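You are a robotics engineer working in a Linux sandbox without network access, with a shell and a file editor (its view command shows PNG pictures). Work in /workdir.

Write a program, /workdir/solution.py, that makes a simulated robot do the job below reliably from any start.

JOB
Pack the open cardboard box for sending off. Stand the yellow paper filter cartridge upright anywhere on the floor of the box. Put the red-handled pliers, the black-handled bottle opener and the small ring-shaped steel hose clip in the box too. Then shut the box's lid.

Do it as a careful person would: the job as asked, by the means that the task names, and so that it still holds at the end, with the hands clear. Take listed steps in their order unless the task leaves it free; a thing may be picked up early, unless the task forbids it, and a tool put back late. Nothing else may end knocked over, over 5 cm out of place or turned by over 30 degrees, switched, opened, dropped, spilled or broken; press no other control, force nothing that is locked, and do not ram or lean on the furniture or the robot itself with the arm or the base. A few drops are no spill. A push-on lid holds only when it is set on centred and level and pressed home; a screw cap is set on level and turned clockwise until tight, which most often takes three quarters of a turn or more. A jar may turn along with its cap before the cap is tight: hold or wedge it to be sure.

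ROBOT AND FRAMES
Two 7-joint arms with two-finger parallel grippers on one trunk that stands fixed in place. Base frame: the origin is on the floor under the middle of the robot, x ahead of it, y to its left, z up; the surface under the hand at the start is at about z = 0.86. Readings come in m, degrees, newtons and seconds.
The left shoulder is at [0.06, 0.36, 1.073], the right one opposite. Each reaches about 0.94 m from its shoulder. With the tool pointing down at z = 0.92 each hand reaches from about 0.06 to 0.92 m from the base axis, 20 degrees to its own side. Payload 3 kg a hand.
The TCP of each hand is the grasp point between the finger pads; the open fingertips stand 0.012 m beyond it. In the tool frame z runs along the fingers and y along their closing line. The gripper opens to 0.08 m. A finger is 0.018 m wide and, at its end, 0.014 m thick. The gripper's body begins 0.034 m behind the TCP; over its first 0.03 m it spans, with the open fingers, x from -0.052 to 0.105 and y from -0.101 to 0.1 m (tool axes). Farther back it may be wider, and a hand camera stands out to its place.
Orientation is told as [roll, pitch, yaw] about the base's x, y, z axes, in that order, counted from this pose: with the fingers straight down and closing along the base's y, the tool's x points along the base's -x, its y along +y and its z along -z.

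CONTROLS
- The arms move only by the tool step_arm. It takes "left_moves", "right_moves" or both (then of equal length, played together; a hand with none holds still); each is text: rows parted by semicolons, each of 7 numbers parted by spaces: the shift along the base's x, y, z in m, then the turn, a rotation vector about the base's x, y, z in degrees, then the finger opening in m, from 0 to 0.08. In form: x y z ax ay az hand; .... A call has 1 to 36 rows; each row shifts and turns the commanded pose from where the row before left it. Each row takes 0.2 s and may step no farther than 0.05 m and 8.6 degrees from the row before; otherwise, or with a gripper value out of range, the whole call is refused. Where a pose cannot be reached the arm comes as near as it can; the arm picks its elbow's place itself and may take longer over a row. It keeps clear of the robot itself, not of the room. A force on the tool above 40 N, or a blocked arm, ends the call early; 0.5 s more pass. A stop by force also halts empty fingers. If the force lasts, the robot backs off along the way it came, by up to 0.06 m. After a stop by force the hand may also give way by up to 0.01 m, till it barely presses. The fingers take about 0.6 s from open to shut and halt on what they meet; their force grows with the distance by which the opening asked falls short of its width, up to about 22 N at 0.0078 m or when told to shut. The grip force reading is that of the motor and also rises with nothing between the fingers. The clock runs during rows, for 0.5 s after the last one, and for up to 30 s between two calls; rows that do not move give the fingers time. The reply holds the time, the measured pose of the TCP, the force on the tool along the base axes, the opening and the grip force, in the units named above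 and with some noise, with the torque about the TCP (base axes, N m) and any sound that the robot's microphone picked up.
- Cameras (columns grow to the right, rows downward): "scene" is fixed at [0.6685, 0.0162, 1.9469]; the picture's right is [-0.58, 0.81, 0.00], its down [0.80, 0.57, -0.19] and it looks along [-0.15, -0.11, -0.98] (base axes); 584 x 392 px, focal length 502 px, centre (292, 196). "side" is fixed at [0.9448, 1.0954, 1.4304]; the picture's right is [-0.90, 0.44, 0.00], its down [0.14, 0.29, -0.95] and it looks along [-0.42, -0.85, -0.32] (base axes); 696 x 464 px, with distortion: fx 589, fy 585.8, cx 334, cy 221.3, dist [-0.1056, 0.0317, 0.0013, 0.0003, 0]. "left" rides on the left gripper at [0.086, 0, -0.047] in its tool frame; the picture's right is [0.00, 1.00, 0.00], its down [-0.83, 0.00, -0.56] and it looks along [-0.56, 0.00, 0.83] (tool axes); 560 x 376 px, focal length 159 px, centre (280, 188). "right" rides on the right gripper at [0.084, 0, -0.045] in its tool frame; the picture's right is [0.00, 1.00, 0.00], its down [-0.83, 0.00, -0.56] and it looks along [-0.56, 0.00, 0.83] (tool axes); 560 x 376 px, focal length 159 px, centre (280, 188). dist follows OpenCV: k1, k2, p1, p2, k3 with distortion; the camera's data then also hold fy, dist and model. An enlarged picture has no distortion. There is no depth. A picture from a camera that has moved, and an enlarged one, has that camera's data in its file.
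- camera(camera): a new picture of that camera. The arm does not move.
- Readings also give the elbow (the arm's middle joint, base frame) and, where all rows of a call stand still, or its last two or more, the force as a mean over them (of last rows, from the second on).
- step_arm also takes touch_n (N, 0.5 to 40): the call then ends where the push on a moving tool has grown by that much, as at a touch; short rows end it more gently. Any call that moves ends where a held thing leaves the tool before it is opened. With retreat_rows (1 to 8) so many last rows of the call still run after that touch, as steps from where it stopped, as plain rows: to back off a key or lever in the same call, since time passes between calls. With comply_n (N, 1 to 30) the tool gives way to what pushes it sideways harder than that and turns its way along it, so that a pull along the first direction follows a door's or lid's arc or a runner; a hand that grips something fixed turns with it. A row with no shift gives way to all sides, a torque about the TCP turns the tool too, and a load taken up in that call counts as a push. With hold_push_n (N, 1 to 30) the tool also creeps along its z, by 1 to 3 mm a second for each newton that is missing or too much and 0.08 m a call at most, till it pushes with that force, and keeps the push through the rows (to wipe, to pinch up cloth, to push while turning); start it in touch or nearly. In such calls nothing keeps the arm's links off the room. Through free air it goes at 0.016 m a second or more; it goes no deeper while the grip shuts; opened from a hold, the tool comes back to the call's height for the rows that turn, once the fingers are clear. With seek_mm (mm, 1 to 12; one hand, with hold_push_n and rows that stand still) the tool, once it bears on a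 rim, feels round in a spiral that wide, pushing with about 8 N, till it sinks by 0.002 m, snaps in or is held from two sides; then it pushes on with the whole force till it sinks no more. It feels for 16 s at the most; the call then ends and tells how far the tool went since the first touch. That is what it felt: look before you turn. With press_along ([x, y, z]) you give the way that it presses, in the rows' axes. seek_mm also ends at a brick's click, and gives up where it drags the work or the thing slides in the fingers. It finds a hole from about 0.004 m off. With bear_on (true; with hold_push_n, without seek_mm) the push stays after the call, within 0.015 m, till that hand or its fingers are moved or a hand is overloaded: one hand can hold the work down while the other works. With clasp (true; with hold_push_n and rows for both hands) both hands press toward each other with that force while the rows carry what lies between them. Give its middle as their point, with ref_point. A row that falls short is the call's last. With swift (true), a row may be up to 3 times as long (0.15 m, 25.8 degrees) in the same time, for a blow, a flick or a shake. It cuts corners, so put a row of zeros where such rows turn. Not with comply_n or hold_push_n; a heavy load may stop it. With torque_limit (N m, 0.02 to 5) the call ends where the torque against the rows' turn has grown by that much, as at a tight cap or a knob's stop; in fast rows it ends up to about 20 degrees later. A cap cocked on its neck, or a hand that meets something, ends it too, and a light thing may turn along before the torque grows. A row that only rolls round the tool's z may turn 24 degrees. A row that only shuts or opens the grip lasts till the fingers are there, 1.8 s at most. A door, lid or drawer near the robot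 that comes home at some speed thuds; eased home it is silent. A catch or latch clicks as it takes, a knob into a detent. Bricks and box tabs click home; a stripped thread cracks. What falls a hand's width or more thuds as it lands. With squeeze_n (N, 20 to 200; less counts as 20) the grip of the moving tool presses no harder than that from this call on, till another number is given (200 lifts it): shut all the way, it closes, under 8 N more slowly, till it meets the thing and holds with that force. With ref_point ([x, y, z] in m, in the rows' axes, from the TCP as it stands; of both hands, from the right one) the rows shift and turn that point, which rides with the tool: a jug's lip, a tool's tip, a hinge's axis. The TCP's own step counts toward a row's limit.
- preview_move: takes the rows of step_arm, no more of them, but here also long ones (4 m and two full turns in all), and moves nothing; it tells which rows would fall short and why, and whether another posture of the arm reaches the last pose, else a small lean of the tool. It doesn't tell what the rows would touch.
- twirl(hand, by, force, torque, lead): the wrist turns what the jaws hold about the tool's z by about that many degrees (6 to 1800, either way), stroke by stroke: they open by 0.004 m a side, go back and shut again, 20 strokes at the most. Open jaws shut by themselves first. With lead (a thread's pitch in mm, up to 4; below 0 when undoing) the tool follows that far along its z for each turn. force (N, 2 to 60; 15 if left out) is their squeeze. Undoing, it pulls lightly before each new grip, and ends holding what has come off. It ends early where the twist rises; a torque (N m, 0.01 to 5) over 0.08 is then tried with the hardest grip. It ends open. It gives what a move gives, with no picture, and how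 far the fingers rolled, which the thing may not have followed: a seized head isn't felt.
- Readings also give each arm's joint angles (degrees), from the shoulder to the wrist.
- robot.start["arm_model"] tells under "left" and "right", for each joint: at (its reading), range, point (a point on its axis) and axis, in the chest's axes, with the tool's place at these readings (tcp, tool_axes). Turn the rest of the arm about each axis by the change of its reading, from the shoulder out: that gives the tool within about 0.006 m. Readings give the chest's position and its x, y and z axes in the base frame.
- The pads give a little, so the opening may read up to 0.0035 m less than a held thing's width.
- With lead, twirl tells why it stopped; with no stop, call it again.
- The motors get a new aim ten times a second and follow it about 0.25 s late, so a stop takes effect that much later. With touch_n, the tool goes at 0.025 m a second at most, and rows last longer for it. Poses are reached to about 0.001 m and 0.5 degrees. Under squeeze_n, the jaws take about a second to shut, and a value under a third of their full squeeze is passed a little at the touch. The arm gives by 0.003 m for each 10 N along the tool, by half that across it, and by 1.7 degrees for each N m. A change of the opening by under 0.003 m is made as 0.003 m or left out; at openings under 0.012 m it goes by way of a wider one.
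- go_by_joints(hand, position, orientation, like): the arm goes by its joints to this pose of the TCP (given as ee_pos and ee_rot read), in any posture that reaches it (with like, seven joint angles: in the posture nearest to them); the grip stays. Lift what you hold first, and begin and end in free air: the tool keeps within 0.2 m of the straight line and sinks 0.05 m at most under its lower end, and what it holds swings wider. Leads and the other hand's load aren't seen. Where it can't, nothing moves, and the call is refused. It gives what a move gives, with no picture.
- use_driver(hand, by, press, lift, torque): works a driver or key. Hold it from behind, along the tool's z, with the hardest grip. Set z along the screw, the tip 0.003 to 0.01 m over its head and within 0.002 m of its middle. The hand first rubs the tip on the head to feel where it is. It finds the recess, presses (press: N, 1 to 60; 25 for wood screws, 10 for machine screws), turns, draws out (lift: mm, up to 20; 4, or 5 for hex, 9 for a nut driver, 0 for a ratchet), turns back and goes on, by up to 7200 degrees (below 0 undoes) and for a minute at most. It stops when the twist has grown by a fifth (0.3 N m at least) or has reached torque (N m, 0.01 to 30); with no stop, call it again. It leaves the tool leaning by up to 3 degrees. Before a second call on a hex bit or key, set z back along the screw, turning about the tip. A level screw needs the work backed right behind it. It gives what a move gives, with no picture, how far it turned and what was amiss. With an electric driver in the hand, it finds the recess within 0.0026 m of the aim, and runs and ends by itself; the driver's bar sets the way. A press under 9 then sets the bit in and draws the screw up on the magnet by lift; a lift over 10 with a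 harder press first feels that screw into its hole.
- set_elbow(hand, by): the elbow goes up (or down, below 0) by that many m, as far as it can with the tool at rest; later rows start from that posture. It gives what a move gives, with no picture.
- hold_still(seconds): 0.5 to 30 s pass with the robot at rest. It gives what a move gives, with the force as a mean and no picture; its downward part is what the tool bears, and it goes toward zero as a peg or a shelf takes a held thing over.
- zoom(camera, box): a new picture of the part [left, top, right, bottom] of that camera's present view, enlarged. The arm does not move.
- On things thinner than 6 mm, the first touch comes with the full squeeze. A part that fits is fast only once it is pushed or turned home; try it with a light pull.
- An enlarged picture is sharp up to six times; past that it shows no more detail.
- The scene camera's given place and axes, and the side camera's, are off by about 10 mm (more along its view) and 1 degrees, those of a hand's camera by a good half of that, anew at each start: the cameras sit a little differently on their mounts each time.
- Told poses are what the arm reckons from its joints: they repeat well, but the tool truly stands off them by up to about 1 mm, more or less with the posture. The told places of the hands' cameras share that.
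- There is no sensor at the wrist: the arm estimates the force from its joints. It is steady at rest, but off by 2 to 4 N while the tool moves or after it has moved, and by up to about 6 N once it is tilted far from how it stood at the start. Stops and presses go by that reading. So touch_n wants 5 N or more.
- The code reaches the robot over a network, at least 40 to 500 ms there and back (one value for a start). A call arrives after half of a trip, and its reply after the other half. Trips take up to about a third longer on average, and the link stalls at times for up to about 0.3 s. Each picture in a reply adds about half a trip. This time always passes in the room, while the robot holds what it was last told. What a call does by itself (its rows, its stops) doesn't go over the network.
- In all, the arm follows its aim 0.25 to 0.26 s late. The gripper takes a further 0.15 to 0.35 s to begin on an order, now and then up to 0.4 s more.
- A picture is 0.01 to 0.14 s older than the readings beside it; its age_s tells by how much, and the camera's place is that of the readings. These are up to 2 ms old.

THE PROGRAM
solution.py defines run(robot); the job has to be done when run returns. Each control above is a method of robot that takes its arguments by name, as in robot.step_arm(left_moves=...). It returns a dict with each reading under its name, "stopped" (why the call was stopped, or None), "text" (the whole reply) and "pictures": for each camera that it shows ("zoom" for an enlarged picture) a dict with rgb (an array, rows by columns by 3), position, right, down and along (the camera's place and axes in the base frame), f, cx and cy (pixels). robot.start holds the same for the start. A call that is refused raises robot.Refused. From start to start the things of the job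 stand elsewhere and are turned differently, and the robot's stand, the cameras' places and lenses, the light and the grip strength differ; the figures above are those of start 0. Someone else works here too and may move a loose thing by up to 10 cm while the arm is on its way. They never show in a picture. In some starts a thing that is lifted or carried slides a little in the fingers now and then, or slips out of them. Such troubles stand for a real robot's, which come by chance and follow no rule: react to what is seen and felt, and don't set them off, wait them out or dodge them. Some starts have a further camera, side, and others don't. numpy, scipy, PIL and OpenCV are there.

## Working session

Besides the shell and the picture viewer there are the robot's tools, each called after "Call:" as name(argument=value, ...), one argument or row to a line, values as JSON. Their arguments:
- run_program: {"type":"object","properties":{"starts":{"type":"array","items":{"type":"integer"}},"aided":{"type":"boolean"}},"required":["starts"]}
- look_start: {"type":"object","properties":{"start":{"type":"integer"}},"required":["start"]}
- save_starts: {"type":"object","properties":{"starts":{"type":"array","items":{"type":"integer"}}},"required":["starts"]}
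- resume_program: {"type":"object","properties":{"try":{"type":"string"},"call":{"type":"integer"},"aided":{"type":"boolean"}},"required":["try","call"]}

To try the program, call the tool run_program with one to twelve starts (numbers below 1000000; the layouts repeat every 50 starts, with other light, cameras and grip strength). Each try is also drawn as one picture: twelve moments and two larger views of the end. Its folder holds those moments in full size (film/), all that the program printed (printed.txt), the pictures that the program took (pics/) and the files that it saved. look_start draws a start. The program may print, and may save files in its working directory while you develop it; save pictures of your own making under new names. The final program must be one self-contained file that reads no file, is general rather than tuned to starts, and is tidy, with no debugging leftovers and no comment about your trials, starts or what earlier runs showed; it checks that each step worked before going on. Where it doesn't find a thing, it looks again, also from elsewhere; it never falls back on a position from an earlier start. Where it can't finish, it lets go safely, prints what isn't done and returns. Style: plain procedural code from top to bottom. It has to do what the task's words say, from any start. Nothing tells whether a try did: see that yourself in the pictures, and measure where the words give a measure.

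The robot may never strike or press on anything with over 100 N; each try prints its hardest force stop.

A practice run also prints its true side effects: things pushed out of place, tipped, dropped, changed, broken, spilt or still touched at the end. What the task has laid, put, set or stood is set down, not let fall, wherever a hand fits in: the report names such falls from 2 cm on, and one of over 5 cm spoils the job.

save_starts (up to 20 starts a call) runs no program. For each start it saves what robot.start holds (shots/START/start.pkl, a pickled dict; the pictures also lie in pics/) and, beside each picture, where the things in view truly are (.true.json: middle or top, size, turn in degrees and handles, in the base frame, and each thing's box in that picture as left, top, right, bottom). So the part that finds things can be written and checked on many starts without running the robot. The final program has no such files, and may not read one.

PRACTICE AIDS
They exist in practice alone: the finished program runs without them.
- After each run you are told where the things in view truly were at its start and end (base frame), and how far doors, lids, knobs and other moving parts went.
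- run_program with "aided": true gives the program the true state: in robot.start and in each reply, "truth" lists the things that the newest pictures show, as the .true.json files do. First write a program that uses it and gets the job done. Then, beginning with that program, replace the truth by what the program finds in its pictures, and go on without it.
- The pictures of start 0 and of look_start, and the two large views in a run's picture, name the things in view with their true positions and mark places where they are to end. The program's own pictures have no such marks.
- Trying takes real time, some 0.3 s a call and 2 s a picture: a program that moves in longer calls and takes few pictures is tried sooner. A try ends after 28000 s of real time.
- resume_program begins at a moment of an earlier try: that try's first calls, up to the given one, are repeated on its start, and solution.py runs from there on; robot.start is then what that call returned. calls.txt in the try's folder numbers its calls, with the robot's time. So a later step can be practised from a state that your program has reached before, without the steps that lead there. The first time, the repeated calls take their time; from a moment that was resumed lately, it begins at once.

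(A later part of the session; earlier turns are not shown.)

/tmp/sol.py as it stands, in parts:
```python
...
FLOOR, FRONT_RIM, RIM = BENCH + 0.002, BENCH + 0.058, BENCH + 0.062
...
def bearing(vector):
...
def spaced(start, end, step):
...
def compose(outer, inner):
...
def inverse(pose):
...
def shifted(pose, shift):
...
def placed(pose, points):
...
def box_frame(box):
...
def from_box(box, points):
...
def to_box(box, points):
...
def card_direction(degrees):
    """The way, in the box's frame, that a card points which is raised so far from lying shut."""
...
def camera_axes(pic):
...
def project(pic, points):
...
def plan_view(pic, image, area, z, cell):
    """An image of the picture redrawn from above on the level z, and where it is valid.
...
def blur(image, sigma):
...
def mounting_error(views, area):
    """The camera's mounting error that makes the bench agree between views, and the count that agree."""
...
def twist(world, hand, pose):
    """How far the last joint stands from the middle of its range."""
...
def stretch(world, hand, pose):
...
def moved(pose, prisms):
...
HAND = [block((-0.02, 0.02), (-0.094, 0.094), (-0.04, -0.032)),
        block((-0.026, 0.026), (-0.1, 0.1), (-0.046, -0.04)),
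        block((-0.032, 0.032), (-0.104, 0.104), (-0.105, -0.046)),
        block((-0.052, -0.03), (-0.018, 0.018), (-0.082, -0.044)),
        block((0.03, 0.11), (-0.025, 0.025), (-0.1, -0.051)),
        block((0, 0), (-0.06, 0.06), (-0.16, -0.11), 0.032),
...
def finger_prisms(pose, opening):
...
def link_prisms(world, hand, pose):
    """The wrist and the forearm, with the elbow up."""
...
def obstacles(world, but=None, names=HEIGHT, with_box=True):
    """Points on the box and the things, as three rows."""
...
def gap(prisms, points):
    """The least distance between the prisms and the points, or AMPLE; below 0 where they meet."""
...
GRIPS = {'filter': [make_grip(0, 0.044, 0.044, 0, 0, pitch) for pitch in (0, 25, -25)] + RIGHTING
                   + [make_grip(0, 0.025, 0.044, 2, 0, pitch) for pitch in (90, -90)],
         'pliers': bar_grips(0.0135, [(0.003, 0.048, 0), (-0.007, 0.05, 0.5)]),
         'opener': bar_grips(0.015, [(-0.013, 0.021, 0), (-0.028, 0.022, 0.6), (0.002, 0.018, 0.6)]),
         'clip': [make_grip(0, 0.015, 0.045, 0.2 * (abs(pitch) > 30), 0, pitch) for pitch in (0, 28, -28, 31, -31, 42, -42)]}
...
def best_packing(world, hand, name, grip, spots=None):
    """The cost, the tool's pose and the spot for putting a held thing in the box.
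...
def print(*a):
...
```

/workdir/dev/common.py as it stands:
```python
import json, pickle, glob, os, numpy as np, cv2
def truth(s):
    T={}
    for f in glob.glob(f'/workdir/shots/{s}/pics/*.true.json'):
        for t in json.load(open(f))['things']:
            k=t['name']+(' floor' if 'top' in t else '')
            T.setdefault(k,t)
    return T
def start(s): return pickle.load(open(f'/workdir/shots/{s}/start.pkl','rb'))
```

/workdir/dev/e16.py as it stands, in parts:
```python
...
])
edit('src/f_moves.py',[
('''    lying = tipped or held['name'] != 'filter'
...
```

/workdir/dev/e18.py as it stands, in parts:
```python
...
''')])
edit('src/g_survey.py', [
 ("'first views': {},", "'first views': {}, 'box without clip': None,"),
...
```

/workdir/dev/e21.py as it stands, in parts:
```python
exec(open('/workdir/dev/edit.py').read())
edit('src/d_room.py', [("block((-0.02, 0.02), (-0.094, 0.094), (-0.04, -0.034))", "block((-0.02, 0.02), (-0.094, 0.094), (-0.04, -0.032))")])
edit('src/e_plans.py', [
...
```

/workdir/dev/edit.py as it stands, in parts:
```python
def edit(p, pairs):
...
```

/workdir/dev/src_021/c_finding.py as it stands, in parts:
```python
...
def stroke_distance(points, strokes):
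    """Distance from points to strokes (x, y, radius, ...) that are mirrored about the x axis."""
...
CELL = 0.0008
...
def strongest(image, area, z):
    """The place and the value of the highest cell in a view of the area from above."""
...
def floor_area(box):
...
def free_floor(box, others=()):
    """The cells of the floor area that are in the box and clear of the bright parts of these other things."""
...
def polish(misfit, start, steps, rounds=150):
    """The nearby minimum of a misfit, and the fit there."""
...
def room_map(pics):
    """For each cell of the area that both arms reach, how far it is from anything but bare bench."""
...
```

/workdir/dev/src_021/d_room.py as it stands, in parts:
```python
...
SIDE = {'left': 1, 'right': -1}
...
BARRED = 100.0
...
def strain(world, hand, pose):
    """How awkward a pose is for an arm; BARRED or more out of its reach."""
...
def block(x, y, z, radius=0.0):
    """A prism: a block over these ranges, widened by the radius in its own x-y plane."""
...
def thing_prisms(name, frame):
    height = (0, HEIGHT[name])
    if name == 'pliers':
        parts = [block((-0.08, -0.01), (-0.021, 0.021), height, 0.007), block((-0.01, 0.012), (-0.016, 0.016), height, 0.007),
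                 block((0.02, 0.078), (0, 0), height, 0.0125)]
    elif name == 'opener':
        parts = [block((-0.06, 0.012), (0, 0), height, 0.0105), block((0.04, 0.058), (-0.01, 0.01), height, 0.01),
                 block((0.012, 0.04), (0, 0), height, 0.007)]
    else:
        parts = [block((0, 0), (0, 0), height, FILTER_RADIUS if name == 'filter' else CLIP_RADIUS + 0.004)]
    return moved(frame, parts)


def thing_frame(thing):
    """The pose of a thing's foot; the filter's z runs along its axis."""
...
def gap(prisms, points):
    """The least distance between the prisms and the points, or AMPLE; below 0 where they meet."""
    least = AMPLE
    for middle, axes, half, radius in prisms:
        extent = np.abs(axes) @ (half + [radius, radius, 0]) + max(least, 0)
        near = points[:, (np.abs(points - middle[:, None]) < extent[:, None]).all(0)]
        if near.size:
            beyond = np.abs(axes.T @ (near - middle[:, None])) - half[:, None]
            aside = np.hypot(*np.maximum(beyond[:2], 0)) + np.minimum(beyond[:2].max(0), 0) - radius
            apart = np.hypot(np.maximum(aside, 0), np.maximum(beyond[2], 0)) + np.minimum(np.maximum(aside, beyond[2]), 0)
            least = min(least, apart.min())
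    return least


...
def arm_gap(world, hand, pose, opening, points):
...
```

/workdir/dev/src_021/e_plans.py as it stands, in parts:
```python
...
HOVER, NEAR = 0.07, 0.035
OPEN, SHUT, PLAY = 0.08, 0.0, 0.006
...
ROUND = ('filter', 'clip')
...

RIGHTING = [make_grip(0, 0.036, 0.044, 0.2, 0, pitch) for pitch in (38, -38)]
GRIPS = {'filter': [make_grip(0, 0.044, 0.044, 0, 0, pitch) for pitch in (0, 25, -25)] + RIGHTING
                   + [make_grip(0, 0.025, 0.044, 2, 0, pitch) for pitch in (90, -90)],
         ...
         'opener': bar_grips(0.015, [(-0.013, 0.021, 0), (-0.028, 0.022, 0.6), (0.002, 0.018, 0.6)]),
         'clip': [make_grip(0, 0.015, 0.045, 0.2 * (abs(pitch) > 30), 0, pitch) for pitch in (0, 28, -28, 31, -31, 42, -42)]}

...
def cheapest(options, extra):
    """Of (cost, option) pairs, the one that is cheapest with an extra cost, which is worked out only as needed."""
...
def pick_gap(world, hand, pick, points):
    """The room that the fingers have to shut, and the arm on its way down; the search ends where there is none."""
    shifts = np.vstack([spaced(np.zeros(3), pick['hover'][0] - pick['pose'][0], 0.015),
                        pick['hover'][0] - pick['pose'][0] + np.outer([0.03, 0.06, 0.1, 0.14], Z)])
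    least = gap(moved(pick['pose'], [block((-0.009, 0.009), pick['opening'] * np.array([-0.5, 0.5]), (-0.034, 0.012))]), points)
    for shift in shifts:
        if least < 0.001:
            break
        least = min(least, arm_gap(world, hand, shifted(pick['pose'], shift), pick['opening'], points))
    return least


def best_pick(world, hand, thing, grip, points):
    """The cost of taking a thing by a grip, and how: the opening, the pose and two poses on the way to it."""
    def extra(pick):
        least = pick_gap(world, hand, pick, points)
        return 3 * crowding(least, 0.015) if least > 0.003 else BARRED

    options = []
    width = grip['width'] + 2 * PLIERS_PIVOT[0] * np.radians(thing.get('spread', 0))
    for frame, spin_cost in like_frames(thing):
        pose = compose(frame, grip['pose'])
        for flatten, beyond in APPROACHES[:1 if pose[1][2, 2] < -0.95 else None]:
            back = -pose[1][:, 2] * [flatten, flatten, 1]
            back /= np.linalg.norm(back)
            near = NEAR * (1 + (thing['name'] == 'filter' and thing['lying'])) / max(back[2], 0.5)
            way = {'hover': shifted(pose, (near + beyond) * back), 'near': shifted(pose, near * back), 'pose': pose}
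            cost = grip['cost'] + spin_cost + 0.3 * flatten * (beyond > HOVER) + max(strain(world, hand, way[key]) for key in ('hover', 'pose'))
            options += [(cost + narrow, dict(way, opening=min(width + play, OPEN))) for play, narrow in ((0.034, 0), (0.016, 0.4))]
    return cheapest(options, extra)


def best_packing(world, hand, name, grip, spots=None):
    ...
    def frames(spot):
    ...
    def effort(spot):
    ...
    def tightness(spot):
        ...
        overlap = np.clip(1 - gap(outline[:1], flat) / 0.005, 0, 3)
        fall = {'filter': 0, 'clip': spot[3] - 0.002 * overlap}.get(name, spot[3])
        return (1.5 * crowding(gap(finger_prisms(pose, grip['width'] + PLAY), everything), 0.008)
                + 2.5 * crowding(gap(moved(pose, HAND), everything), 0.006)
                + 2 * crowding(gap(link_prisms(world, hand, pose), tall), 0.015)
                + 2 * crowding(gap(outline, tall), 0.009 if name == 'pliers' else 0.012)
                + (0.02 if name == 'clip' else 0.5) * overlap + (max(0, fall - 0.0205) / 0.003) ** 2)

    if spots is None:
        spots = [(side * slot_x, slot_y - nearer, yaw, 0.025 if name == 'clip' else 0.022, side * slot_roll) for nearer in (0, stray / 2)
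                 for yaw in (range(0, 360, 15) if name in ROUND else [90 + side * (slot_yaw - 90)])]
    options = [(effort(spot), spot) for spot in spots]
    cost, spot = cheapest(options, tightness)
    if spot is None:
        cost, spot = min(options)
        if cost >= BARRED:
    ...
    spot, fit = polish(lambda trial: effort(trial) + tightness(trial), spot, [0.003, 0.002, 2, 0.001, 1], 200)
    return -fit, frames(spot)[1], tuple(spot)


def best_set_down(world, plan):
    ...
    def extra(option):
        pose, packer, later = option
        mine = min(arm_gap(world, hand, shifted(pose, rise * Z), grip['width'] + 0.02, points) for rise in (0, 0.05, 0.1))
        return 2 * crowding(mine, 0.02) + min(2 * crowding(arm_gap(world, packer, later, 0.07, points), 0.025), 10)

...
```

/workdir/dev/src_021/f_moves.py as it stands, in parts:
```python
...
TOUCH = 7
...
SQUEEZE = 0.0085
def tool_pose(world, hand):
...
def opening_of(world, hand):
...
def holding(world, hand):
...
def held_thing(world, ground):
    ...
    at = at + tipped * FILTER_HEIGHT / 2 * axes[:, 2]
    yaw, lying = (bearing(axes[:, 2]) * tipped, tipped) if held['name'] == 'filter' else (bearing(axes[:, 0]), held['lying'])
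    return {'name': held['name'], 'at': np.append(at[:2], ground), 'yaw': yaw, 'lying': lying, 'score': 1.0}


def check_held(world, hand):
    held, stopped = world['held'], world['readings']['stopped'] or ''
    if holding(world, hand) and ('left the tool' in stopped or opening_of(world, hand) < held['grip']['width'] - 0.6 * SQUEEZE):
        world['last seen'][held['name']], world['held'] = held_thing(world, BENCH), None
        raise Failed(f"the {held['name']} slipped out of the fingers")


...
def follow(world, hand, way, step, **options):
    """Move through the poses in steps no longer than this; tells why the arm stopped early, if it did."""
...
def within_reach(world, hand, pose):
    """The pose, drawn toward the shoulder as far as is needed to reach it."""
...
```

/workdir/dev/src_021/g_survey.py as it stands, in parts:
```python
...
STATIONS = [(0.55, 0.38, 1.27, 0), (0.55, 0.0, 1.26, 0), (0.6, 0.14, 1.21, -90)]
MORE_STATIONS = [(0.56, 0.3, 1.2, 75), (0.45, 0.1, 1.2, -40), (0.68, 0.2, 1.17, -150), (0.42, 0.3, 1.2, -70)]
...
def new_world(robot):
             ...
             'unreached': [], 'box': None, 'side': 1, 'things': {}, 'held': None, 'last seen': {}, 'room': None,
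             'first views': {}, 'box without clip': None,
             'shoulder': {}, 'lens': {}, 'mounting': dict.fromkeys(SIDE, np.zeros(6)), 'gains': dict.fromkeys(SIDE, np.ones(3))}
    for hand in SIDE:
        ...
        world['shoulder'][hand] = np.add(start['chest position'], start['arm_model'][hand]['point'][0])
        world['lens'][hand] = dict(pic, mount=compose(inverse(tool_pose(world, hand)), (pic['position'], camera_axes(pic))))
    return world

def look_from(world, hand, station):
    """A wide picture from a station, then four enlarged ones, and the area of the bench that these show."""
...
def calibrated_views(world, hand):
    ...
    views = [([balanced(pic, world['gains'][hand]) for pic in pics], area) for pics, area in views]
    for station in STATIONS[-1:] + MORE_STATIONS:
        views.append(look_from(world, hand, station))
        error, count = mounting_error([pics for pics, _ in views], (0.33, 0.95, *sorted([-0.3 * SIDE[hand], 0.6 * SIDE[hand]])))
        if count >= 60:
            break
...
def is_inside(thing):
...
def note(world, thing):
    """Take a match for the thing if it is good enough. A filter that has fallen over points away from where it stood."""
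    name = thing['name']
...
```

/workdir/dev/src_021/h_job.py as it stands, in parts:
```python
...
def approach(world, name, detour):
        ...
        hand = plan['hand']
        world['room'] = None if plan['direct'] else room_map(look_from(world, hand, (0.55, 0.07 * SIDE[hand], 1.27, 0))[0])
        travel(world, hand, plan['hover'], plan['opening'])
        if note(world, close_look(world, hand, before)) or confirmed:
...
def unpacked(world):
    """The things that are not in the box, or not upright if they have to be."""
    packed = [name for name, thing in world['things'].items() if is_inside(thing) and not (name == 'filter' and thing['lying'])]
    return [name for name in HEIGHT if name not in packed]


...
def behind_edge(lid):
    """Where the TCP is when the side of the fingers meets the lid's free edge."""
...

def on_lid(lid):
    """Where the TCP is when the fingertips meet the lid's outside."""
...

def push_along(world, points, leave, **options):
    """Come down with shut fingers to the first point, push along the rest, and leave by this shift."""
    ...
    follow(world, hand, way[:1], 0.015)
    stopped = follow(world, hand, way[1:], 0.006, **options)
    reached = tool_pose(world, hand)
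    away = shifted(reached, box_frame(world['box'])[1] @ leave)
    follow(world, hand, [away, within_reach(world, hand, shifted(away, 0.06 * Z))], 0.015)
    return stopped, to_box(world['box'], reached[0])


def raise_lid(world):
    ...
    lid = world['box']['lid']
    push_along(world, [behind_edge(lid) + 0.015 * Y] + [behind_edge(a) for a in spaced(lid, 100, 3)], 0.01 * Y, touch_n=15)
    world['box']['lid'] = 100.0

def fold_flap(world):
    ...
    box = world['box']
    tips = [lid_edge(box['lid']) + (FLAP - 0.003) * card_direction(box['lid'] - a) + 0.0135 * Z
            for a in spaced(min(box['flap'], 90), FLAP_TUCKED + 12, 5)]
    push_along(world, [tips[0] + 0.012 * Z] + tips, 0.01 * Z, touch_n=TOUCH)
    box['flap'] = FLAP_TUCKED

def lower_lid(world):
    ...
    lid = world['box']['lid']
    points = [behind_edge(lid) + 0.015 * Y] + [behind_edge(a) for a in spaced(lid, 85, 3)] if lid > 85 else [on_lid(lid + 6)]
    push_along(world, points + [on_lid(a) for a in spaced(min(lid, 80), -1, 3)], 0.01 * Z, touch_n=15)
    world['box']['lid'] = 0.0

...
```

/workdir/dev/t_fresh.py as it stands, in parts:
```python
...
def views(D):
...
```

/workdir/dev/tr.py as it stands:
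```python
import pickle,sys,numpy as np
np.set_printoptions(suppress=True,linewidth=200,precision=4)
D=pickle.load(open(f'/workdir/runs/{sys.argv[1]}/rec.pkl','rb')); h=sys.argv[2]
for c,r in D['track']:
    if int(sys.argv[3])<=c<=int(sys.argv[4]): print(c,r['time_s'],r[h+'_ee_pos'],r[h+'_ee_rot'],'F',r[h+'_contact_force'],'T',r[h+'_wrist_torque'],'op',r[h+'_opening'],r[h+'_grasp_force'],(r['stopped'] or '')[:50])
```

```bash
cd /workdir && cat dev/t_plan.py | head -50; cat dev/load.py; grep -n "def polish" -A14 src/*.py; python3 dev/tr.py 024_start67 right 88 135 | cut -c1-170
```

```text
import glob,time,sys
for f in sorted(glob.glob('/workdir/src/[a-e]_*.py')): exec(open(f).read())
exec(open('/workdir/dev/common.py').read())
np.set_printoptions(precision=3,suppress=True,linewidth=170)
NM={'new filter element':'filter','pliers':'pliers','bottle opener':'opener','hose clip':'clip'}
def mine(n,t):
    off={'pliers':[0,.008,0],'clip':[.0005,.0055,0]}.get(n,[0,0,0])
    c=np.array(t['centre'])+turn(Z,t['yaw'])@off; c[2]=BENCH
    return dict(name=n,at=c,yaw=t['yaw']-(90 if n=='clip' else 0),lying=n!='filter')
def make(s):
    T=truth(s); f=T['cardboard box floor']
    return dict(box=dict(x=f['top'][0],y=f['top'][1],yaw=f['yaw'],lid=130.1,flap=59),things={n:mine(n,T[N]) for N,n in NM.items()},unreached=[],
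      shoulder={'left':np.array([.06,.36,1.073]),'right':np.array([.06,-.36,1.073])})
def room(W):
    sh=(len(np.arange(*SHARED_AREA[:2],ROOM_CELL)),len(np.arange(*SHARED_AREA[2:],ROOM_CELL))); b=np.ones(sh,np.uint8)
    P=obstacles(W).T; c=np.clip(np.round((P[:,:2]-SHARED_AREA[::2])/ROOM_CELL).astype(int),0,np.array(sh)-1); b[tuple(c.T)]=0
    b[:40]=0; b[235:]=0; b[:,[0,-1]]=0
    cv2.fillConvexPoly(b,np.round((from_box(W['box'],[[-.12,-.07,0],[.12,-.07,0],[.12,.07,0],[-.12,.07,0]])[:,:2]-SHARED_AREA[::2])/ROOM_CELL).astype(int)[:,::-1],0)
    W['room']=cv2.distanceTransform(b,cv2.DIST_L2,5)*ROOM_CELL
if __name__=='__main__':
  for s in map(int,sys.argv[1:]):
    try: W=make(s)
    except KeyError as e: print(s,'missing',e); continue
    t0=time.time(); W['side']=choose_side(W); o=['%+d'%W['side']]
    try:
      for n in HEIGHT:
        for k in range(3):
            p=plan_move(W,W['things'][n],1.5*3**k); pitch=np.linalg.norm(yaw_and_lean(p['pose'][1])[1])
            tag='%s%s%s'%(p['hand'][0],'%.0f'%pitch if pitch>1 else '','' if p['grip']['cost']<.35 else '*')
            if p['direct']:
                c,pose,spot=best_packing(W,p['hand'],n,p['grip']); fr=compose(pose,inverse(p['grip']['pose']))
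                W['things'][n]=dict(W['things'][n],at=np.r_[fr[0][:2],FLOOR],yaw=bearing(fr[1][:,0])); o.append('%s %s %.1f+%.1f|'%(n[0].upper(),tag,p['cost']-c,c)); break
            room(W); c,pose=best_set_down(W,p); fr=compose(pose,inverse(p['grip']['pose']))
            W['things'][n]=dict(W['things'][n],at=fr[0],yaw=bearing(fr[1][:,0])); o.append('via %s %.1f'%(tag,c))
    except Exception as e: o.append('FAIL %r'%e)
    print(s,' '.join(o),'%.0fs'%(time.time()-t0),flush=True)
import pickle,time,sys,glob,json
for f in sorted(glob.glob('/workdir/src/[a-g]_*.py')): exec(open(f).read())
np.set_printoptions(precision=1,suppress=True,linewidth=170)
NM={'new filter element':'filter','pliers':'pliers','bottle opener':'opener','hose clip':'clip'}
def mine(n,t):
    off={'pliers':[0,.008,0],'clip':[.0005,.0055,0]}.get(n,[0,0,0])
    return np.array(t['centre'])+turn(Z,t['yaw'])@off, t['yaw']-(90 if n=='clip' else 0)
def rep(n,t,f):
    if not f or 'at' not in f: return 'none'
    c,y=mine(n,t); return '%.2f %s %.0f%s'%(f['score'],(f['at']-c)[:2]*1000,wrap(f['yaw']-y)*(n!='filter'),' L' if n=='filter' and f['lying'] else '')
def data9(s):
    cal=pickle.load(open('/workdir/dev/cal.pkl','rb'))
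    D=pickle.load(open(f'/workdir/runs/009_start{s}/data.pkl','rb'))
    V=[(h,remount(p,cal[s,h]),[remount(q,cal[s,h]) for q in z]) for h,p,z in D['views']]
    H=[(NM[m],t,remount(zs[0],cal[s,'left']),P) for m,t,w,zs,(P,R) in D['hover']]
    return D['truth'],V,H
def recs(run):
    """records of a try with rgb attached to the pictures"""
    D=pickle.load(open(f'/workdir/runs/{run}/rec.pkl','rb'))
    files=[f for f in sorted(glob.glob(f'/workdir/runs/{run}/pics/*.png'),key=lambda f:int(f.split('/')[-1].split('_')[0])) if '/000_' not in f]
    looks=[r for r in D['rec'] if r['fn']=='look']
    assert len(files)==len(looks),(len(files),len(looks))
    F={r['call']:f for r,f in zip(looks,files)}
    G=dict.fromkeys(('left','right'),np.ones(3))
    def fill(x):
        if isinstance(x,dict) and 'call' in x and 'along' in x: return balanced(dict(x,rgb=cv2.imread(F[x['call']])[...,::-1].copy(),file=F[x['call']]),G[x['hand']])
        if isinstance(x,list): return [fill(y) for y in x]
        return x
    G.update(D.get('gains') or {h:grey_gains([fill(r['out']) for r in looks if r['out']['hand']==h and r['out']['f']<170][:2]) for h in G}) if run[:3]!='012' else G.update({h:grey_gains([fill(r['out']) for r in [r for r in looks if r['out']['hand']==h and r['out']['f']<170][:2]]) for h in G})
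    D['fill']=fill; D['G']=G
    return D
def tbox(T):
    f=T['cardboard box floor']; return dict(x=f['top'][0],y=f['top'][1],yaw=f['yaw'],lid=T['cardboard box lid']['now'],flap=T['cardboard box tuck flap']['now'])
src/c_finding.py:225:def polish(misfit, start, steps, rounds=150):
src/c_finding.py-226-    """The nearby minimum of a misfit, and the fit there."""
src/c_finding.py-227-    start, steps = np.asarray(start, float), np.asarray(steps, float)
src/c_finding.py-228-    simplex = np.vstack([np.zeros(len(steps)), np.eye(len(steps))])
src/c_finding.py-229-    result = minimize(lambda change: misfit(start + change * steps), simplex[0], method='Nelder-Mead',
src/c_finding.py-230-                      options={'initial_simplex': simplex, 'xatol': 0.03, 'fatol': 1e9, 'maxfev': rounds})
src/c_finding.py-231-    return start + result.x * steps, -float(result.fun)
src/c_finding.py-232-
src/c_finding.py-233-
src/c_finding.py-234-def paint(mask, pic, points, value=255):
src/c_finding.py-235-    """Fill the outline of a convex body, as far as it lies in front of the camera."""
src/c_finding.py-236-    depth = (points - pic['position']) @ pic['along'] - 0.02
src/c_finding.py-237-    if depth.min() < 0:
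src/c_finding.py-238-        i, j = np.nonzero((depth[:, None] > 0) & (depth < 0))
src/c_finding.py-239-        points = np.vstack([points[depth > 0], points[i] + (points[j] - points[i]) * (depth[i] / (depth[i] - depth[j]))[:, None]])
90 161.8 [0.4401, 0.2399, 0.8737] [-0.1, -0.2, 74.7] F [-0.1, -1.0, 0.7] T [-0.03, 0.06, -0.03] op 0.0801 0.1 
91 163.9 [0.4401, 0.2399, 0.8738] [0.0, -0.2, 74.7] F [0.4, -0.6, 0.5] T [-0.05, 0.12, -0.02] op 0.0484 30.1 
93 165.9 [0.4389, 0.24, 0.9432] [0.2, 0.1, 74.7] F [1.3, 1.1, -2.2] T [-0.18, 0.11, 0.1] op 0.0484 29.5 
95 174.8 [0.4801, -0.0666, 1.1199] [-1.3, 3.9, -16.6] F [1.1, 0.5, -3.2] T [-0.16, 0.28, 0.15] op 0.0484 30.1 
97 181.4 [0.5105, -0.2972, 0.9981] [-6.7, -0.2, -94.5] F [0.8, 0.4, -1.1] T [-0.25, 0.1, 0.2] op 0.0484 30.2 
100 190.8 [0.4636, 0.0518, 1.1192] [1.0, 2.3, 20.6] F [0.7, 0.2, -1.0] T [-0.12, 0.05, -0.13] op 0.0484 29.9 
102 197.0 [0.4376, 0.2391, 0.9431] [0.1, 0.3, 74.5] F [1.3, 0.4, -1.1] T [-0.05, 0.14, -0.02] op 0.0484 29.5 
104 198.2 [0.4407, 0.2397, 0.9443] [-0.1, -0.2, 75.0] F [1.5, 0.7, -2.2] T [0.0, 0.12, 0.01] op 0.0484 29.2 
106 201.7 [0.4397, 0.2405, 0.8851] [-0.1, -0.2, 75.0] F [0.2, -1.5, -1.7] T [0.15, -0.15, 0.11] op 0.0484 28.9 
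108 203.6 [0.4396, 0.2412, 0.8737] [0.0, 0.3, 74.6] F [0.2, -0.3, 1.0] T [-0.19, -0.05, -0.08] op 0.0484 30.1 
109 205.3 [0.439, 0.2403, 0.8727] [-0.1, 0.3, 74.6] F [0.4, -0.1, -0.2] T [-0.1, 0.05, -0.02] op 0.0494 0.3 
110 206.5 [0.439, 0.2403, 0.8728] [-0.1, 0.3, 74.6] F [0.1, -0.2, 0.0] T [-0.1, 0.04, -0.03] op 0.0543 0.0 
112 208.6 [0.4411, 0.2396, 0.9445] [0.1, -0.5, 75.1] F [1.1, -0.2, 0.4] T [-0.08, 0.13, 0.01] op 0.0543 0.0 
114 211.5 [0.439, 0.2418, 0.9427] [0.0, 0.5, 74.6] F [1.9, 0.4, 0.9] T [-0.08, 0.2, -0.02] op 0.0801 0.0 
117 215.1 [0.4389, 0.2408, 0.9088] [-0.3, -0.2, 74.1] F [2.0, -0.1, 0.8] T [-0.07, 0.24, 0.03] op 0.0801 0.0 
120 218.4 [0.4392, 0.2412, 0.8727] [0.3, 0.1, 74.1] F [1.6, -0.1, 0.7] T [-0.1, 0.33, 0.12] op 0.0801 0.1 
121 220.3 [0.4392, 0.2412, 0.8728] [0.4, 0.1, 74.1] F [1.6, 0.0, 0.5] T [-0.11, 0.34, 0.13] op 0.0481 30.1 
123 222.3 [0.4386, 0.2418, 0.9428] [0.0, 0.3, 74.6] F [0.6, 0.4, -1.9] T [-0.09, 0.14, 0.05] op 0.0481 29.9 
125 231.2 [0.482, -0.0799, 1.1211] [-1.2, 4.0, -20.9] F [1.3, 0.3, -1.5] T [-0.21, 0.12, 0.07] op 0.0481 30.0 
127 237.5 [0.5108, -0.2947, 0.9984] [-6.5, 0.2, -94.1] F [0.7, -0.8, -1.5] T [-0.08, 0.11, 0.15] op 0.0481 29.6 
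130 240.1 [0.5112, -0.2944, 0.9687] [-6.6, 0.1, -94.6] F [0.4, -1.1, -2.1] T [0.1, 0.07, -0.1] op 0.0481 29.6 
132 243.4 [0.5112, -0.2946, 0.9105] [-6.6, 0.0, -94.1] F [0.3, 0.9, -1.9] T [-0.27, 0.14, 0.01] op 0.0481 29.9 
134 245.4 [0.5111, -0.2949, 0.8975] [-6.6, 0.0, -94.6] F [1.1, 0.0, -1.4] T [0.04, 0.13, -0.03] op 0.0481 29.7 
135 247.2 [0.5114, -0.2949, 0.8975] [-6.3, -0.3, -94.6] F [0.3, -0.3, -0.3] T [0.15, 0.02, -0.02] op 0.0491 0.1 
```

```bash
cd /workdir && cat > dev/t_room.py <<'EOF'
exec(open('/workdir/dev/load.py').read())
W=dict(box=dict(x=.502,y=-.2877,yaw=55.6,lid=129.5,flap=58),side=-1,unreached=[],shoulder={'left':np.array([.06,.36,1.073]),'right':np.array([.06,-.36,1.073])},things={})
D=pickle.load(open('/workdir/runs/024_start67/rec.pkl','rb'))
r=D['track'][0][1]; print(r.get('chest position'))
for R in D['rec']:
    if R['fn'] in('in_box',) and R['call']<130: print(R['call'],R['out'])
    if R['fn']=='refine_box' and 60<R['call']<130: print(R['call'],R['out'])
W['things']['filter']=dict(name='filter',at=from_box(W['box'],[-.063,.025,FLOOR]),yaw=0,lying=False)
for yaw in (55.6,55.2):
  W['box']['yaw']=yaw
  for g in GRIPS['pliers']:
    if g['packs']:
        c,pose,spot=best_packing(W,'right','pliers',g)
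        if pose is None: print('barred'); continue
        ev=obstacles(W,'pliers'); 
        print(yaw,'%.2f'%c,np.array(spot)*[1e3,1e3,1,1e3,1],'twist %.0f'%twist(W,'right',pose),'str %.3f'%stretch(W,'right',pose),'gaps',np.array([gap(finger_prisms(pose,.054),ev),gap(moved(pose,HAND),ev),gap(link_prisms(W,'right',pose),ev)])*1e3)
EOF
python3 dev/t_room.py
```

```text
[-0.0001, 0.0, 1.0729]
69 {'x': np.float64(0.5014536703178465), 'y': np.float64(-0.2875316039680441), 'yaw': np.float64(55.78745150606145), 'lid': np.float64(129.516897277176), 'flap': np.float64(58.100684354540796), 'score': np.float64(0.9745725558965366)}
82 {'x': np.float64(0.5016116333634055), 'y': np.float64(-0.2883428943417983), 'yaw': np.float64(55.61341223825408), 'lid': np.float64(129.516897277176), 'flap': np.float64(58.100684354540796), 'score': np.float64(0.9754535752401281)}
82 {'name': 'filter', 'at': array([ 0.4, -0.3,  0.9]), 'yaw': np.float64(0.009541395702797217), 'lying': False, 'score': 0.9998306440808042, 'spread': 0}
98 {'x': np.float64(0.5008105798037294), 'y': np.float64(-0.2883732944281254), 'yaw': np.float64(55.23939835073259), 'lid': np.float64(129.516897277176), 'flap': np.float64(58.100684354540796), 'score': np.float64(0.9622942113648434)}
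128 {'x': np.float64(0.5010448547401534), 'y': np.float64(-0.2882320804480727), 'yaw': np.float64(55.17164450064691), 'lid': np.float64(129.516897277176), 'flap': np.float64(58.100684354540796), 'score': np.float64(0.9671866594943518)}
55.6 3.84 [  1.2  -9.1 210.3  22.9  -6.4] twist -147 str 0.393 gaps [4.9 3.1 1.5]
55.6 3.44 [  5.   -9.3 208.9  23.1  -6.9] twist 31 str 0.398 gaps [4.2 3.  3.1]
55.2 3.88 [  2.9  -9.5 210.2  22.8  -6.4] twist -148 str 0.395 gaps [4.4 3.2 1.6]
55.2 3.43 [  2.9  -9.4 210.1  22.8  -6.4] twist 32 str 0.395 gaps [4.4 3.2 1.5]
```

```bash
cd /workdir && sed -n '70,82p;186,245p' src/c_finding.py; cat dev/edit.py; grep -n "best_packing" src/*.py dev/z_log.py
```

```text
    on = distance < 0
    off = (distance > gap) & (distance < gap + band) & (stroke_distance(points, blank) > gap)
    return points[on | off], (on / on.sum() - off / off.sum())[on | off]


PLIERS_HANDLES = [[(-0.08, 0.0208, 0.0065), (-0.05, 0.0213, 0.007), (-0.03, 0.0205, 0.007),
                   (-0.01, 0.0175, 0.0075), (0.009, 0.0148, 0.008)]]
PLIERS_PIVOT = np.array([0.048, 0, 0])
PLIERS_HEAD = [[(0.016, 0.0135, 0.005), (0.037, 0.006, 0.005)], [(0.045, 0, 0.012), (0.07, 0, 0.012), (0.084, 0, 0.006)]]
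OPENER_HANDLE = [[(-0.062, 0, 0.009), (-0.045, 0, 0.0115), (0.013, 0, 0.0075)]]
OPENER_HEAD = [[(0.023, 0, 0.004), (0.036, 0, 0.004)],
               [(0.03, 0.006, 0.002), (0.038, 0.0165, 0.002), (0.043, 0.0178, 0.002), (0.058, 0.0178, 0.002),
                (0.063, 0.0155, 0.002), (0.0655, 0.01, 0.002), (0.0655, 0, 0.002)]]


def free_floor(box, others=()):
    """The cells of the floor area that are in the box and clear of the bright parts of these other things."""
    spots = area_points(floor_area(box), FLOOR)
    free = over_box(box, spots, 0.003)
    for thing in others:
        bright = {'pliers': PLIERS_HEAD, 'opener': OUTLINES['opener']}.get(thing['name'], ())
        free &= stroke_distance(placed(inverse(thing_frame(thing)), spots.reshape(-1, 3)), bright).reshape(free.shape) > 0.006
    return free


def floor_change(pic, earlier, box):
    """Where the floor of the box looks other than in an earlier picture from this place."""
    now, before = (blur(plan_view(view, np.log(view['rgb'] + np.float32(20)), floor_area(box), FLOOR + 0.016, CELL)[0], 0.7)
                   for view in (pic, earlier))
    floor = free_floor(box)
    now -= np.median((now - before)[floor], 0)
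    return floor & (np.maximum(now - cv2.dilate(before, disc(1)), cv2.erode(before, disc(1)) - now).max(-1) > 0.18)


def find_clip_in_box(pic, box, others, earlier):
    """The clip: by its band, by a patch of steel that the others don't explain, or by the change since it came.

    The earlier picture, if there is one, shows the box without the clip.
    """
    area = floor_area(box)
    band = find_flat('clip', [pic], area, FLOOR + 0.015, free=free_floor(box))
    signs = [1.1 * blur(feature_map([pic], steel_on_cardboard, area, FLOOR + 0.016) * free_floor(box, others), 3)]
    if earlier and np.allclose(earlier['position'], pic['position'], atol=0.01):
        signs.append(2.5 * blur(floor_change(pic, earlier, box), 16))
    patches = [dict(band, at=at, score=min(score, 1.0)) for at, score in (strongest(sign, area, FLOOR) for sign in signs)]
    return best_match([dict(band, at=np.append(band['at'][:2], FLOOR))] + patches)


def best_match(things):
    return max(things, key=lambda thing: thing['score'])


def polish(misfit, start, steps, rounds=150):
    """The nearby minimum of a misfit, and the fit there."""
    start, steps = np.asarray(start, float), np.asarray(steps, float)
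    simplex = np.vstack([np.zeros(len(steps)), np.eye(len(steps))])
    result = minimize(lambda change: misfit(start + change * steps), simplex[0], method='Nelder-Mead',
                      options={'initial_simplex': simplex, 'xatol': 0.03, 'fatol': 1e9, 'maxfev': rounds})
    return start + result.x * steps, -float(result.fun)


def paint(mask, pic, points, value=255):
    """Fill the outline of a convex body, as far as it lies in front of the camera."""
    depth = (points - pic['position']) @ pic['along'] - 0.02
    if depth.min() < 0:
        i, j = np.nonzero((depth[:, None] > 0) & (depth < 0))
        points = np.vstack([points[depth > 0], points[i] + (points[j] - points[i]) * (depth[i] / (depth[i] - depth[j]))[:, None]])
    if len(points):
        cv2.fillConvexPoly(mask, cv2.convexHull(np.round(project(pic, points) * 16).astype(np.int32)), value, cv2.LINE_8, 4)


def shrunk(pic, image, factor):
    """A smaller copy of an image of the picture, with the camera data to match."""
def edit(p, pairs):
    p='/workdir/'+p; s=open(p).read()
    for a,b in pairs:
        if isinstance(a,tuple):
            i=s.index(a[0]); j=s.index(a[1],i) if a[1] else len(s); s=s[:i]+b+s[j:]
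        else:
            assert s.count(a)==1,(p,a,s.count(a)); s=s.replace(a,b)
    open(p,'w').write(s)
src/e_plans.py:98:def best_packing(world, hand, name, grip, spots=None):
src/e_plans.py:191:        packing, _, spot = best_packing(world, hand, name, grip) if grip['packs'] else (BARRED, None, None)
src/h_job.py:89:    cost, pose, spot = best_packing(world, held['hand'], held['name'], held['grip'], [spot])
```

```bash
cd /workdir && cat > dev/e22.py <<'EOF'
exec(open('/workdir/dev/edit.py').read())
edit('src/c_finding.py',[
("""PLIERS_HEAD = [[(0.016, 0.0135, 0.005), (0.037, 0.006, 0.005)], [(0.045, 0, 0.012), (0.07, 0, 0.012), (0.084, 0, 0.006)]]""",
 """PLIERS_HEAD = [[(0.016, 0.0135, 0.005), (0.037, 0.006, 0.005)],
               [(0.045, 0, 0.012), (0.07, 0, 0.012), (0.084, 0, 0.006)]]"""),
("""        free &= stroke_distance(placed(inverse(thing_frame(thing)), spots.reshape(-1, 3)), bright).reshape(free.shape) > 0.006
""","""        local = placed(inverse(thing_frame(thing)), spots.reshape(-1, 3))
        free &= stroke_distance(local, bright).reshape(free.shape) > 0.006
"""),
("""    now, before = (blur(plan_view(view, np.log(view['rgb'] + np.float32(20)), floor_area(box), FLOOR + 0.016, CELL)[0], 0.7)
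                   for view in (pic, earlier))
    floor = free_floor(box)
""","""    area, floor = floor_area(box), free_floor(box)
    now, before = (blur(plan_view(view, np.log(view['rgb'] + np.float32(20)), area, FLOOR + 0.016, CELL)[0], 0.7)
                   for view in (pic, earlier))
"""),
("""    patches = [dict(band, at=at, score=min(score, 1.0)) for at, score in (strongest(sign, area, FLOOR) for sign in signs)]
""","""    peaks = [strongest(sign, area, FLOOR) for sign in signs]
    patches = [dict(band, at=at, score=min(score, 1.0)) for at, score in peaks]
"""),
("""        points = np.vstack([points[depth > 0], points[i] + (points[j] - points[i]) * (depth[i] / (depth[i] - depth[j]))[:, None]])
""","""        share = depth[i] / (depth[i] - depth[j])
        points = np.vstack([points[depth > 0], points[i] + (points[j] - points[i]) * share[:, None]])
"""),
("""        cv2.fillConvexPoly(mask, cv2.convexHull(np.round(project(pic, points) * 16).astype(np.int32)), value, cv2.LINE_8, 4)
""","""        hull = cv2.convexHull(np.round(project(pic, points) * 16).astype(np.int32))
        cv2.fillConvexPoly(mask, hull, value, cv2.LINE_8, 4)
"""),
])
edit('src/d_room.py',[
("""height, 0.007), block((-0.01, 0.012), (-0.016, 0.016), height, 0.007),
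""","""height, 0.007),
                 block((-0.01, 0.012), (-0.016, 0.016), height, 0.007),
"""),
("""            apart = np.hypot(np.maximum(aside, 0), np.maximum(beyond[2], 0)) + np.minimum(np.maximum(aside, beyond[2]), 0)
            least = min(least, apart.min())
""","""            outside = np.hypot(np.maximum(aside, 0), np.maximum(beyond[2], 0))
            least = min(least, (outside + np.minimum(np.maximum(aside, beyond[2]), 0)).min())
"""),
])
edit('src/e_plans.py',[
("""0, pitch) for pitch in (0, 28, -28, 31, -31, 42, -42)]}""","""0, pitch)
                  for pitch in (0, 28, -28, 31, -31, 42, -42)]}"""),
("""    least = gap(moved(pick['pose'], [block((-0.009, 0.009), pick['opening'] * np.array([-0.5, 0.5]), (-0.034, 0.012))]), points)
""","""    between = block((-0.009, 0.009), pick['opening'] * np.array([-0.5, 0.5]), (-0.034, 0.012))
    least = gap(moved(pick['pose'], [between]), points)
"""),
("""            cost = grip['cost'] + spin_cost + 0.3 * flatten * (beyond > HOVER) + max(strain(world, hand, way[key]) for key in ('hover', 'pose'))
            options += [(cost + narrow, dict(way, opening=min(width + play, OPEN))) for play, narrow in ((0.034, 0), (0.016, 0.4))]
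""","""            cost = (grip['cost'] + spin_cost + 0.3 * flatten * (beyond > HOVER)
                    + max(strain(world, hand, way[key]) for key in ('hover', 'pose')))
            options += [(cost + narrow, dict(way, opening=min(width + play, OPEN)))
                        for play, narrow in ((0.034, 0), (0.016, 0.4))]
"""),
("""def best_packing(world, hand, name, grip, spots=None):
    \"\"\"The cost, the tool's pose and the spot for putting a held thing in the box.
""","""def best_packing(world, hand, name, grip, first=None):
    \"\"\"The cost, the tool's pose and the spot for putting a held thing in the box, near a first spot if given.
"""),
(("    if spots is None:\n","    return -fit, frames(spot)[1]"),
"""    if first is None:
        yaws = range(0, 360, 15) if name in ROUND else [90 + side * (slot_yaw - 90)]
        spots = [(side * slot_x, slot_y - nearer, yaw, 0.025 if name == 'clip' else 0.022, side * slot_roll)
                 for nearer in (0, stray / 2) for yaw in yaws]
        options = [(effort(spot), spot) for spot in spots]
        first = cheapest(options, tightness)[1] or min(options)[1]
        if effort(first) >= BARRED:
            return BARRED, None, None
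    spot, fit = polish(lambda trial: effort(trial) + tightness(trial), first, [0.003, 0.002, 2, 0.001, 1], 200)
"""),
("""        mine = min(arm_gap(world, hand, shifted(pose, rise * Z), grip['width'] + 0.02, points) for rise in (0, 0.05, 0.1))
""","""        mine = min(arm_gap(world, hand, shifted(pose, up * Z), grip['width'] + 0.02, points) for up in (0, 0.05, 0.1))
"""),
])
edit('src/f_moves.py',[
("""    yaw, lying = (bearing(axes[:, 2]) * tipped, tipped) if held['name'] == 'filter' else (bearing(axes[:, 0]), held['lying'])
""","""    yaw, lying = bearing(axes[:, 0]), held['lying']
    if held['name'] == 'filter':
        yaw, lying = bearing(axes[:, 2]) * tipped, tipped
"""),
("""    held, stopped = world['held'], world['readings']['stopped'] or ''
    if holding(world, hand) and ('left the tool' in stopped or opening_of(world, hand) < held['grip']['width'] - 0.6 * SQUEEZE):
""","""    held, lost = world['held'], 'left the tool' in (world['readings']['stopped'] or '')
    if holding(world, hand) and (lost or opening_of(world, hand) < held['grip']['width'] - 0.6 * SQUEEZE):
"""),
])
edit('src/g_survey.py',[
("""             'first views': {}, 'box without clip': None,
             'shoulder': {}, 'lens': {}, 'mounting':""","""             'first views': {}, 'box without clip': None, 'shoulder': {}, 'lens': {},
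             'mounting':"""),
("""        world['lens'][hand] = dict(pic, mount=compose(inverse(tool_pose(world, hand)), (pic['position'], camera_axes(pic))))
""","""        camera = pic['position'], camera_axes(pic)
        world['lens'][hand] = dict(pic, mount=compose(inverse(tool_pose(world, hand)), camera))
"""),
("""    for station in STATIONS[-1:] + MORE_STATIONS:
        views.append(look_from(world, hand, station))
        error, count = mounting_error([pics for pics, _ in views], (0.33, 0.95, *sorted([-0.3 * SIDE[hand], 0.6 * SIDE[hand]])))
""","""    own_side = (0.33, 0.95, *sorted([-0.3 * SIDE[hand], 0.6 * SIDE[hand]]))
    for station in STATIONS[-1:] + MORE_STATIONS:
        views.append(look_from(world, hand, station))
        error, count = mounting_error([pics for pics, _ in views], own_side)
"""),
("A filter that has fallen over points away","A fallen filter points away"),
])
edit('src/h_job.py',[
("""        world['room'] = None if plan['direct'] else room_map(look_from(world, hand, (0.55, 0.07 * SIDE[hand], 1.27, 0))[0])
""","""        middle = (0.55, 0.07 * SIDE[hand], 1.27, 0)
        world['room'] = None if plan['direct'] else room_map(look_from(world, hand, middle)[0])
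"""),
("held['grip'], [spot])","held['grip'], spot)"),
("""    packed = [name for name, thing in world['things'].items() if is_inside(thing) and not (name == 'filter' and thing['lying'])]
""","""    packed = [name for name, thing in world['things'].items()
              if is_inside(thing) and not (name == 'filter' and thing['lying'])]
"""),
("""    push_along(world, [behind_edge(lid) + 0.015 * Y] + [behind_edge(a) for a in spaced(lid, 100, 3)], 0.01 * Y, touch_n=15)
""","""    push_along(world, from_behind(lid, 100), 0.01 * Y)
"""),
("""def on_lid(lid):""","""def from_behind(lid, end):
    \"\"\"The way of the TCP that pushes the lid's free edge from one angle to another.\"\"\"
    return [behind_edge(lid) + 0.015 * Y] + [behind_edge(angle) for angle in spaced(lid, end, 3)]


def on_lid(lid):"""),
("""    points = [behind_edge(lid) + 0.015 * Y] + [behind_edge(a) for a in spaced(lid, 85, 3)] if lid > 85 else [on_lid(lid + 6)]
    push_along(world, points + [on_lid(a) for a in spaced(min(lid, 80), -1, 3)], 0.01 * Z, touch_n=15)
""","""    points = from_behind(lid, 85) if lid > 85 else [on_lid(lid + 6)]
    push_along(world, points + [on_lid(angle) for angle in spaced(min(lid, 80), -1, 3)], 0.01 * Z)
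"""),
("def push_along(world, points, leave, **options):","def push_along(world, points, leave, force=15):"),
("""    stopped = follow(world, hand, way[1:], 0.006, **options)
    reached = tool_pose(world, hand)
    away = shifted(reached, box_frame(world['box'])[1] @ leave)
    follow(world, hand, [away, within_reach(world, hand, shifted(away, 0.06 * Z))], 0.015)
    return stopped, to_box(world['box'], reached[0])
""","""    follow(world, hand, way[1:], 0.006, touch_n=force)
    away = shifted(tool_pose(world, hand), box_frame(world['box'])[1] @ leave)
    follow(world, hand, [away, within_reach(world, hand, shifted(away, 0.06 * Z))], 0.015)
"""),
("0.01 * Z, touch_n=TOUCH)\n    box['flap']","0.01 * Z, TOUCH)\n    box['flap']"),
("""card_direction(box['lid'] - a) + 0.0135 * Z
            for a in spaced""","""card_direction(box['lid'] - angle) + 0.0135 * Z
            for angle in spaced"""),
])
EOF
python3 dev/e22.py && awk 'length>120{print FILENAME":"FNR": "length}' src/*.py; grep -n "push_along" dev/z_log.py; python3 dev/t_room.py | tail -4; python3 -m pyflakes --version 2>&1 | head -1
```

```text
92:_wrap('push_along', lambda r, *a: '%s %s %s' % (r[0] and r[0][:60], np.round(r[1], 4), _state()))
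55.6 3.84 [  1.2  -9.1 210.3  22.9  -6.4] twist -147 str 0.393 gaps [4.9 3.1 1.5]
55.6 3.44 [  5.   -9.3 208.9  23.1  -6.9] twist 31 str 0.398 gaps [4.2 3.  3.1]
55.2 3.88 [  2.9  -9.5 210.2  22.8  -6.4] twist -148 str 0.395 gaps [4.4 3.2 1.6]
55.2 3.43 [  2.9  -9.4 210.1  22.8  -6.4] twist 32 str 0.395 gaps [4.4 3.2 1.5]
python3.13: No module named pyflakes
```

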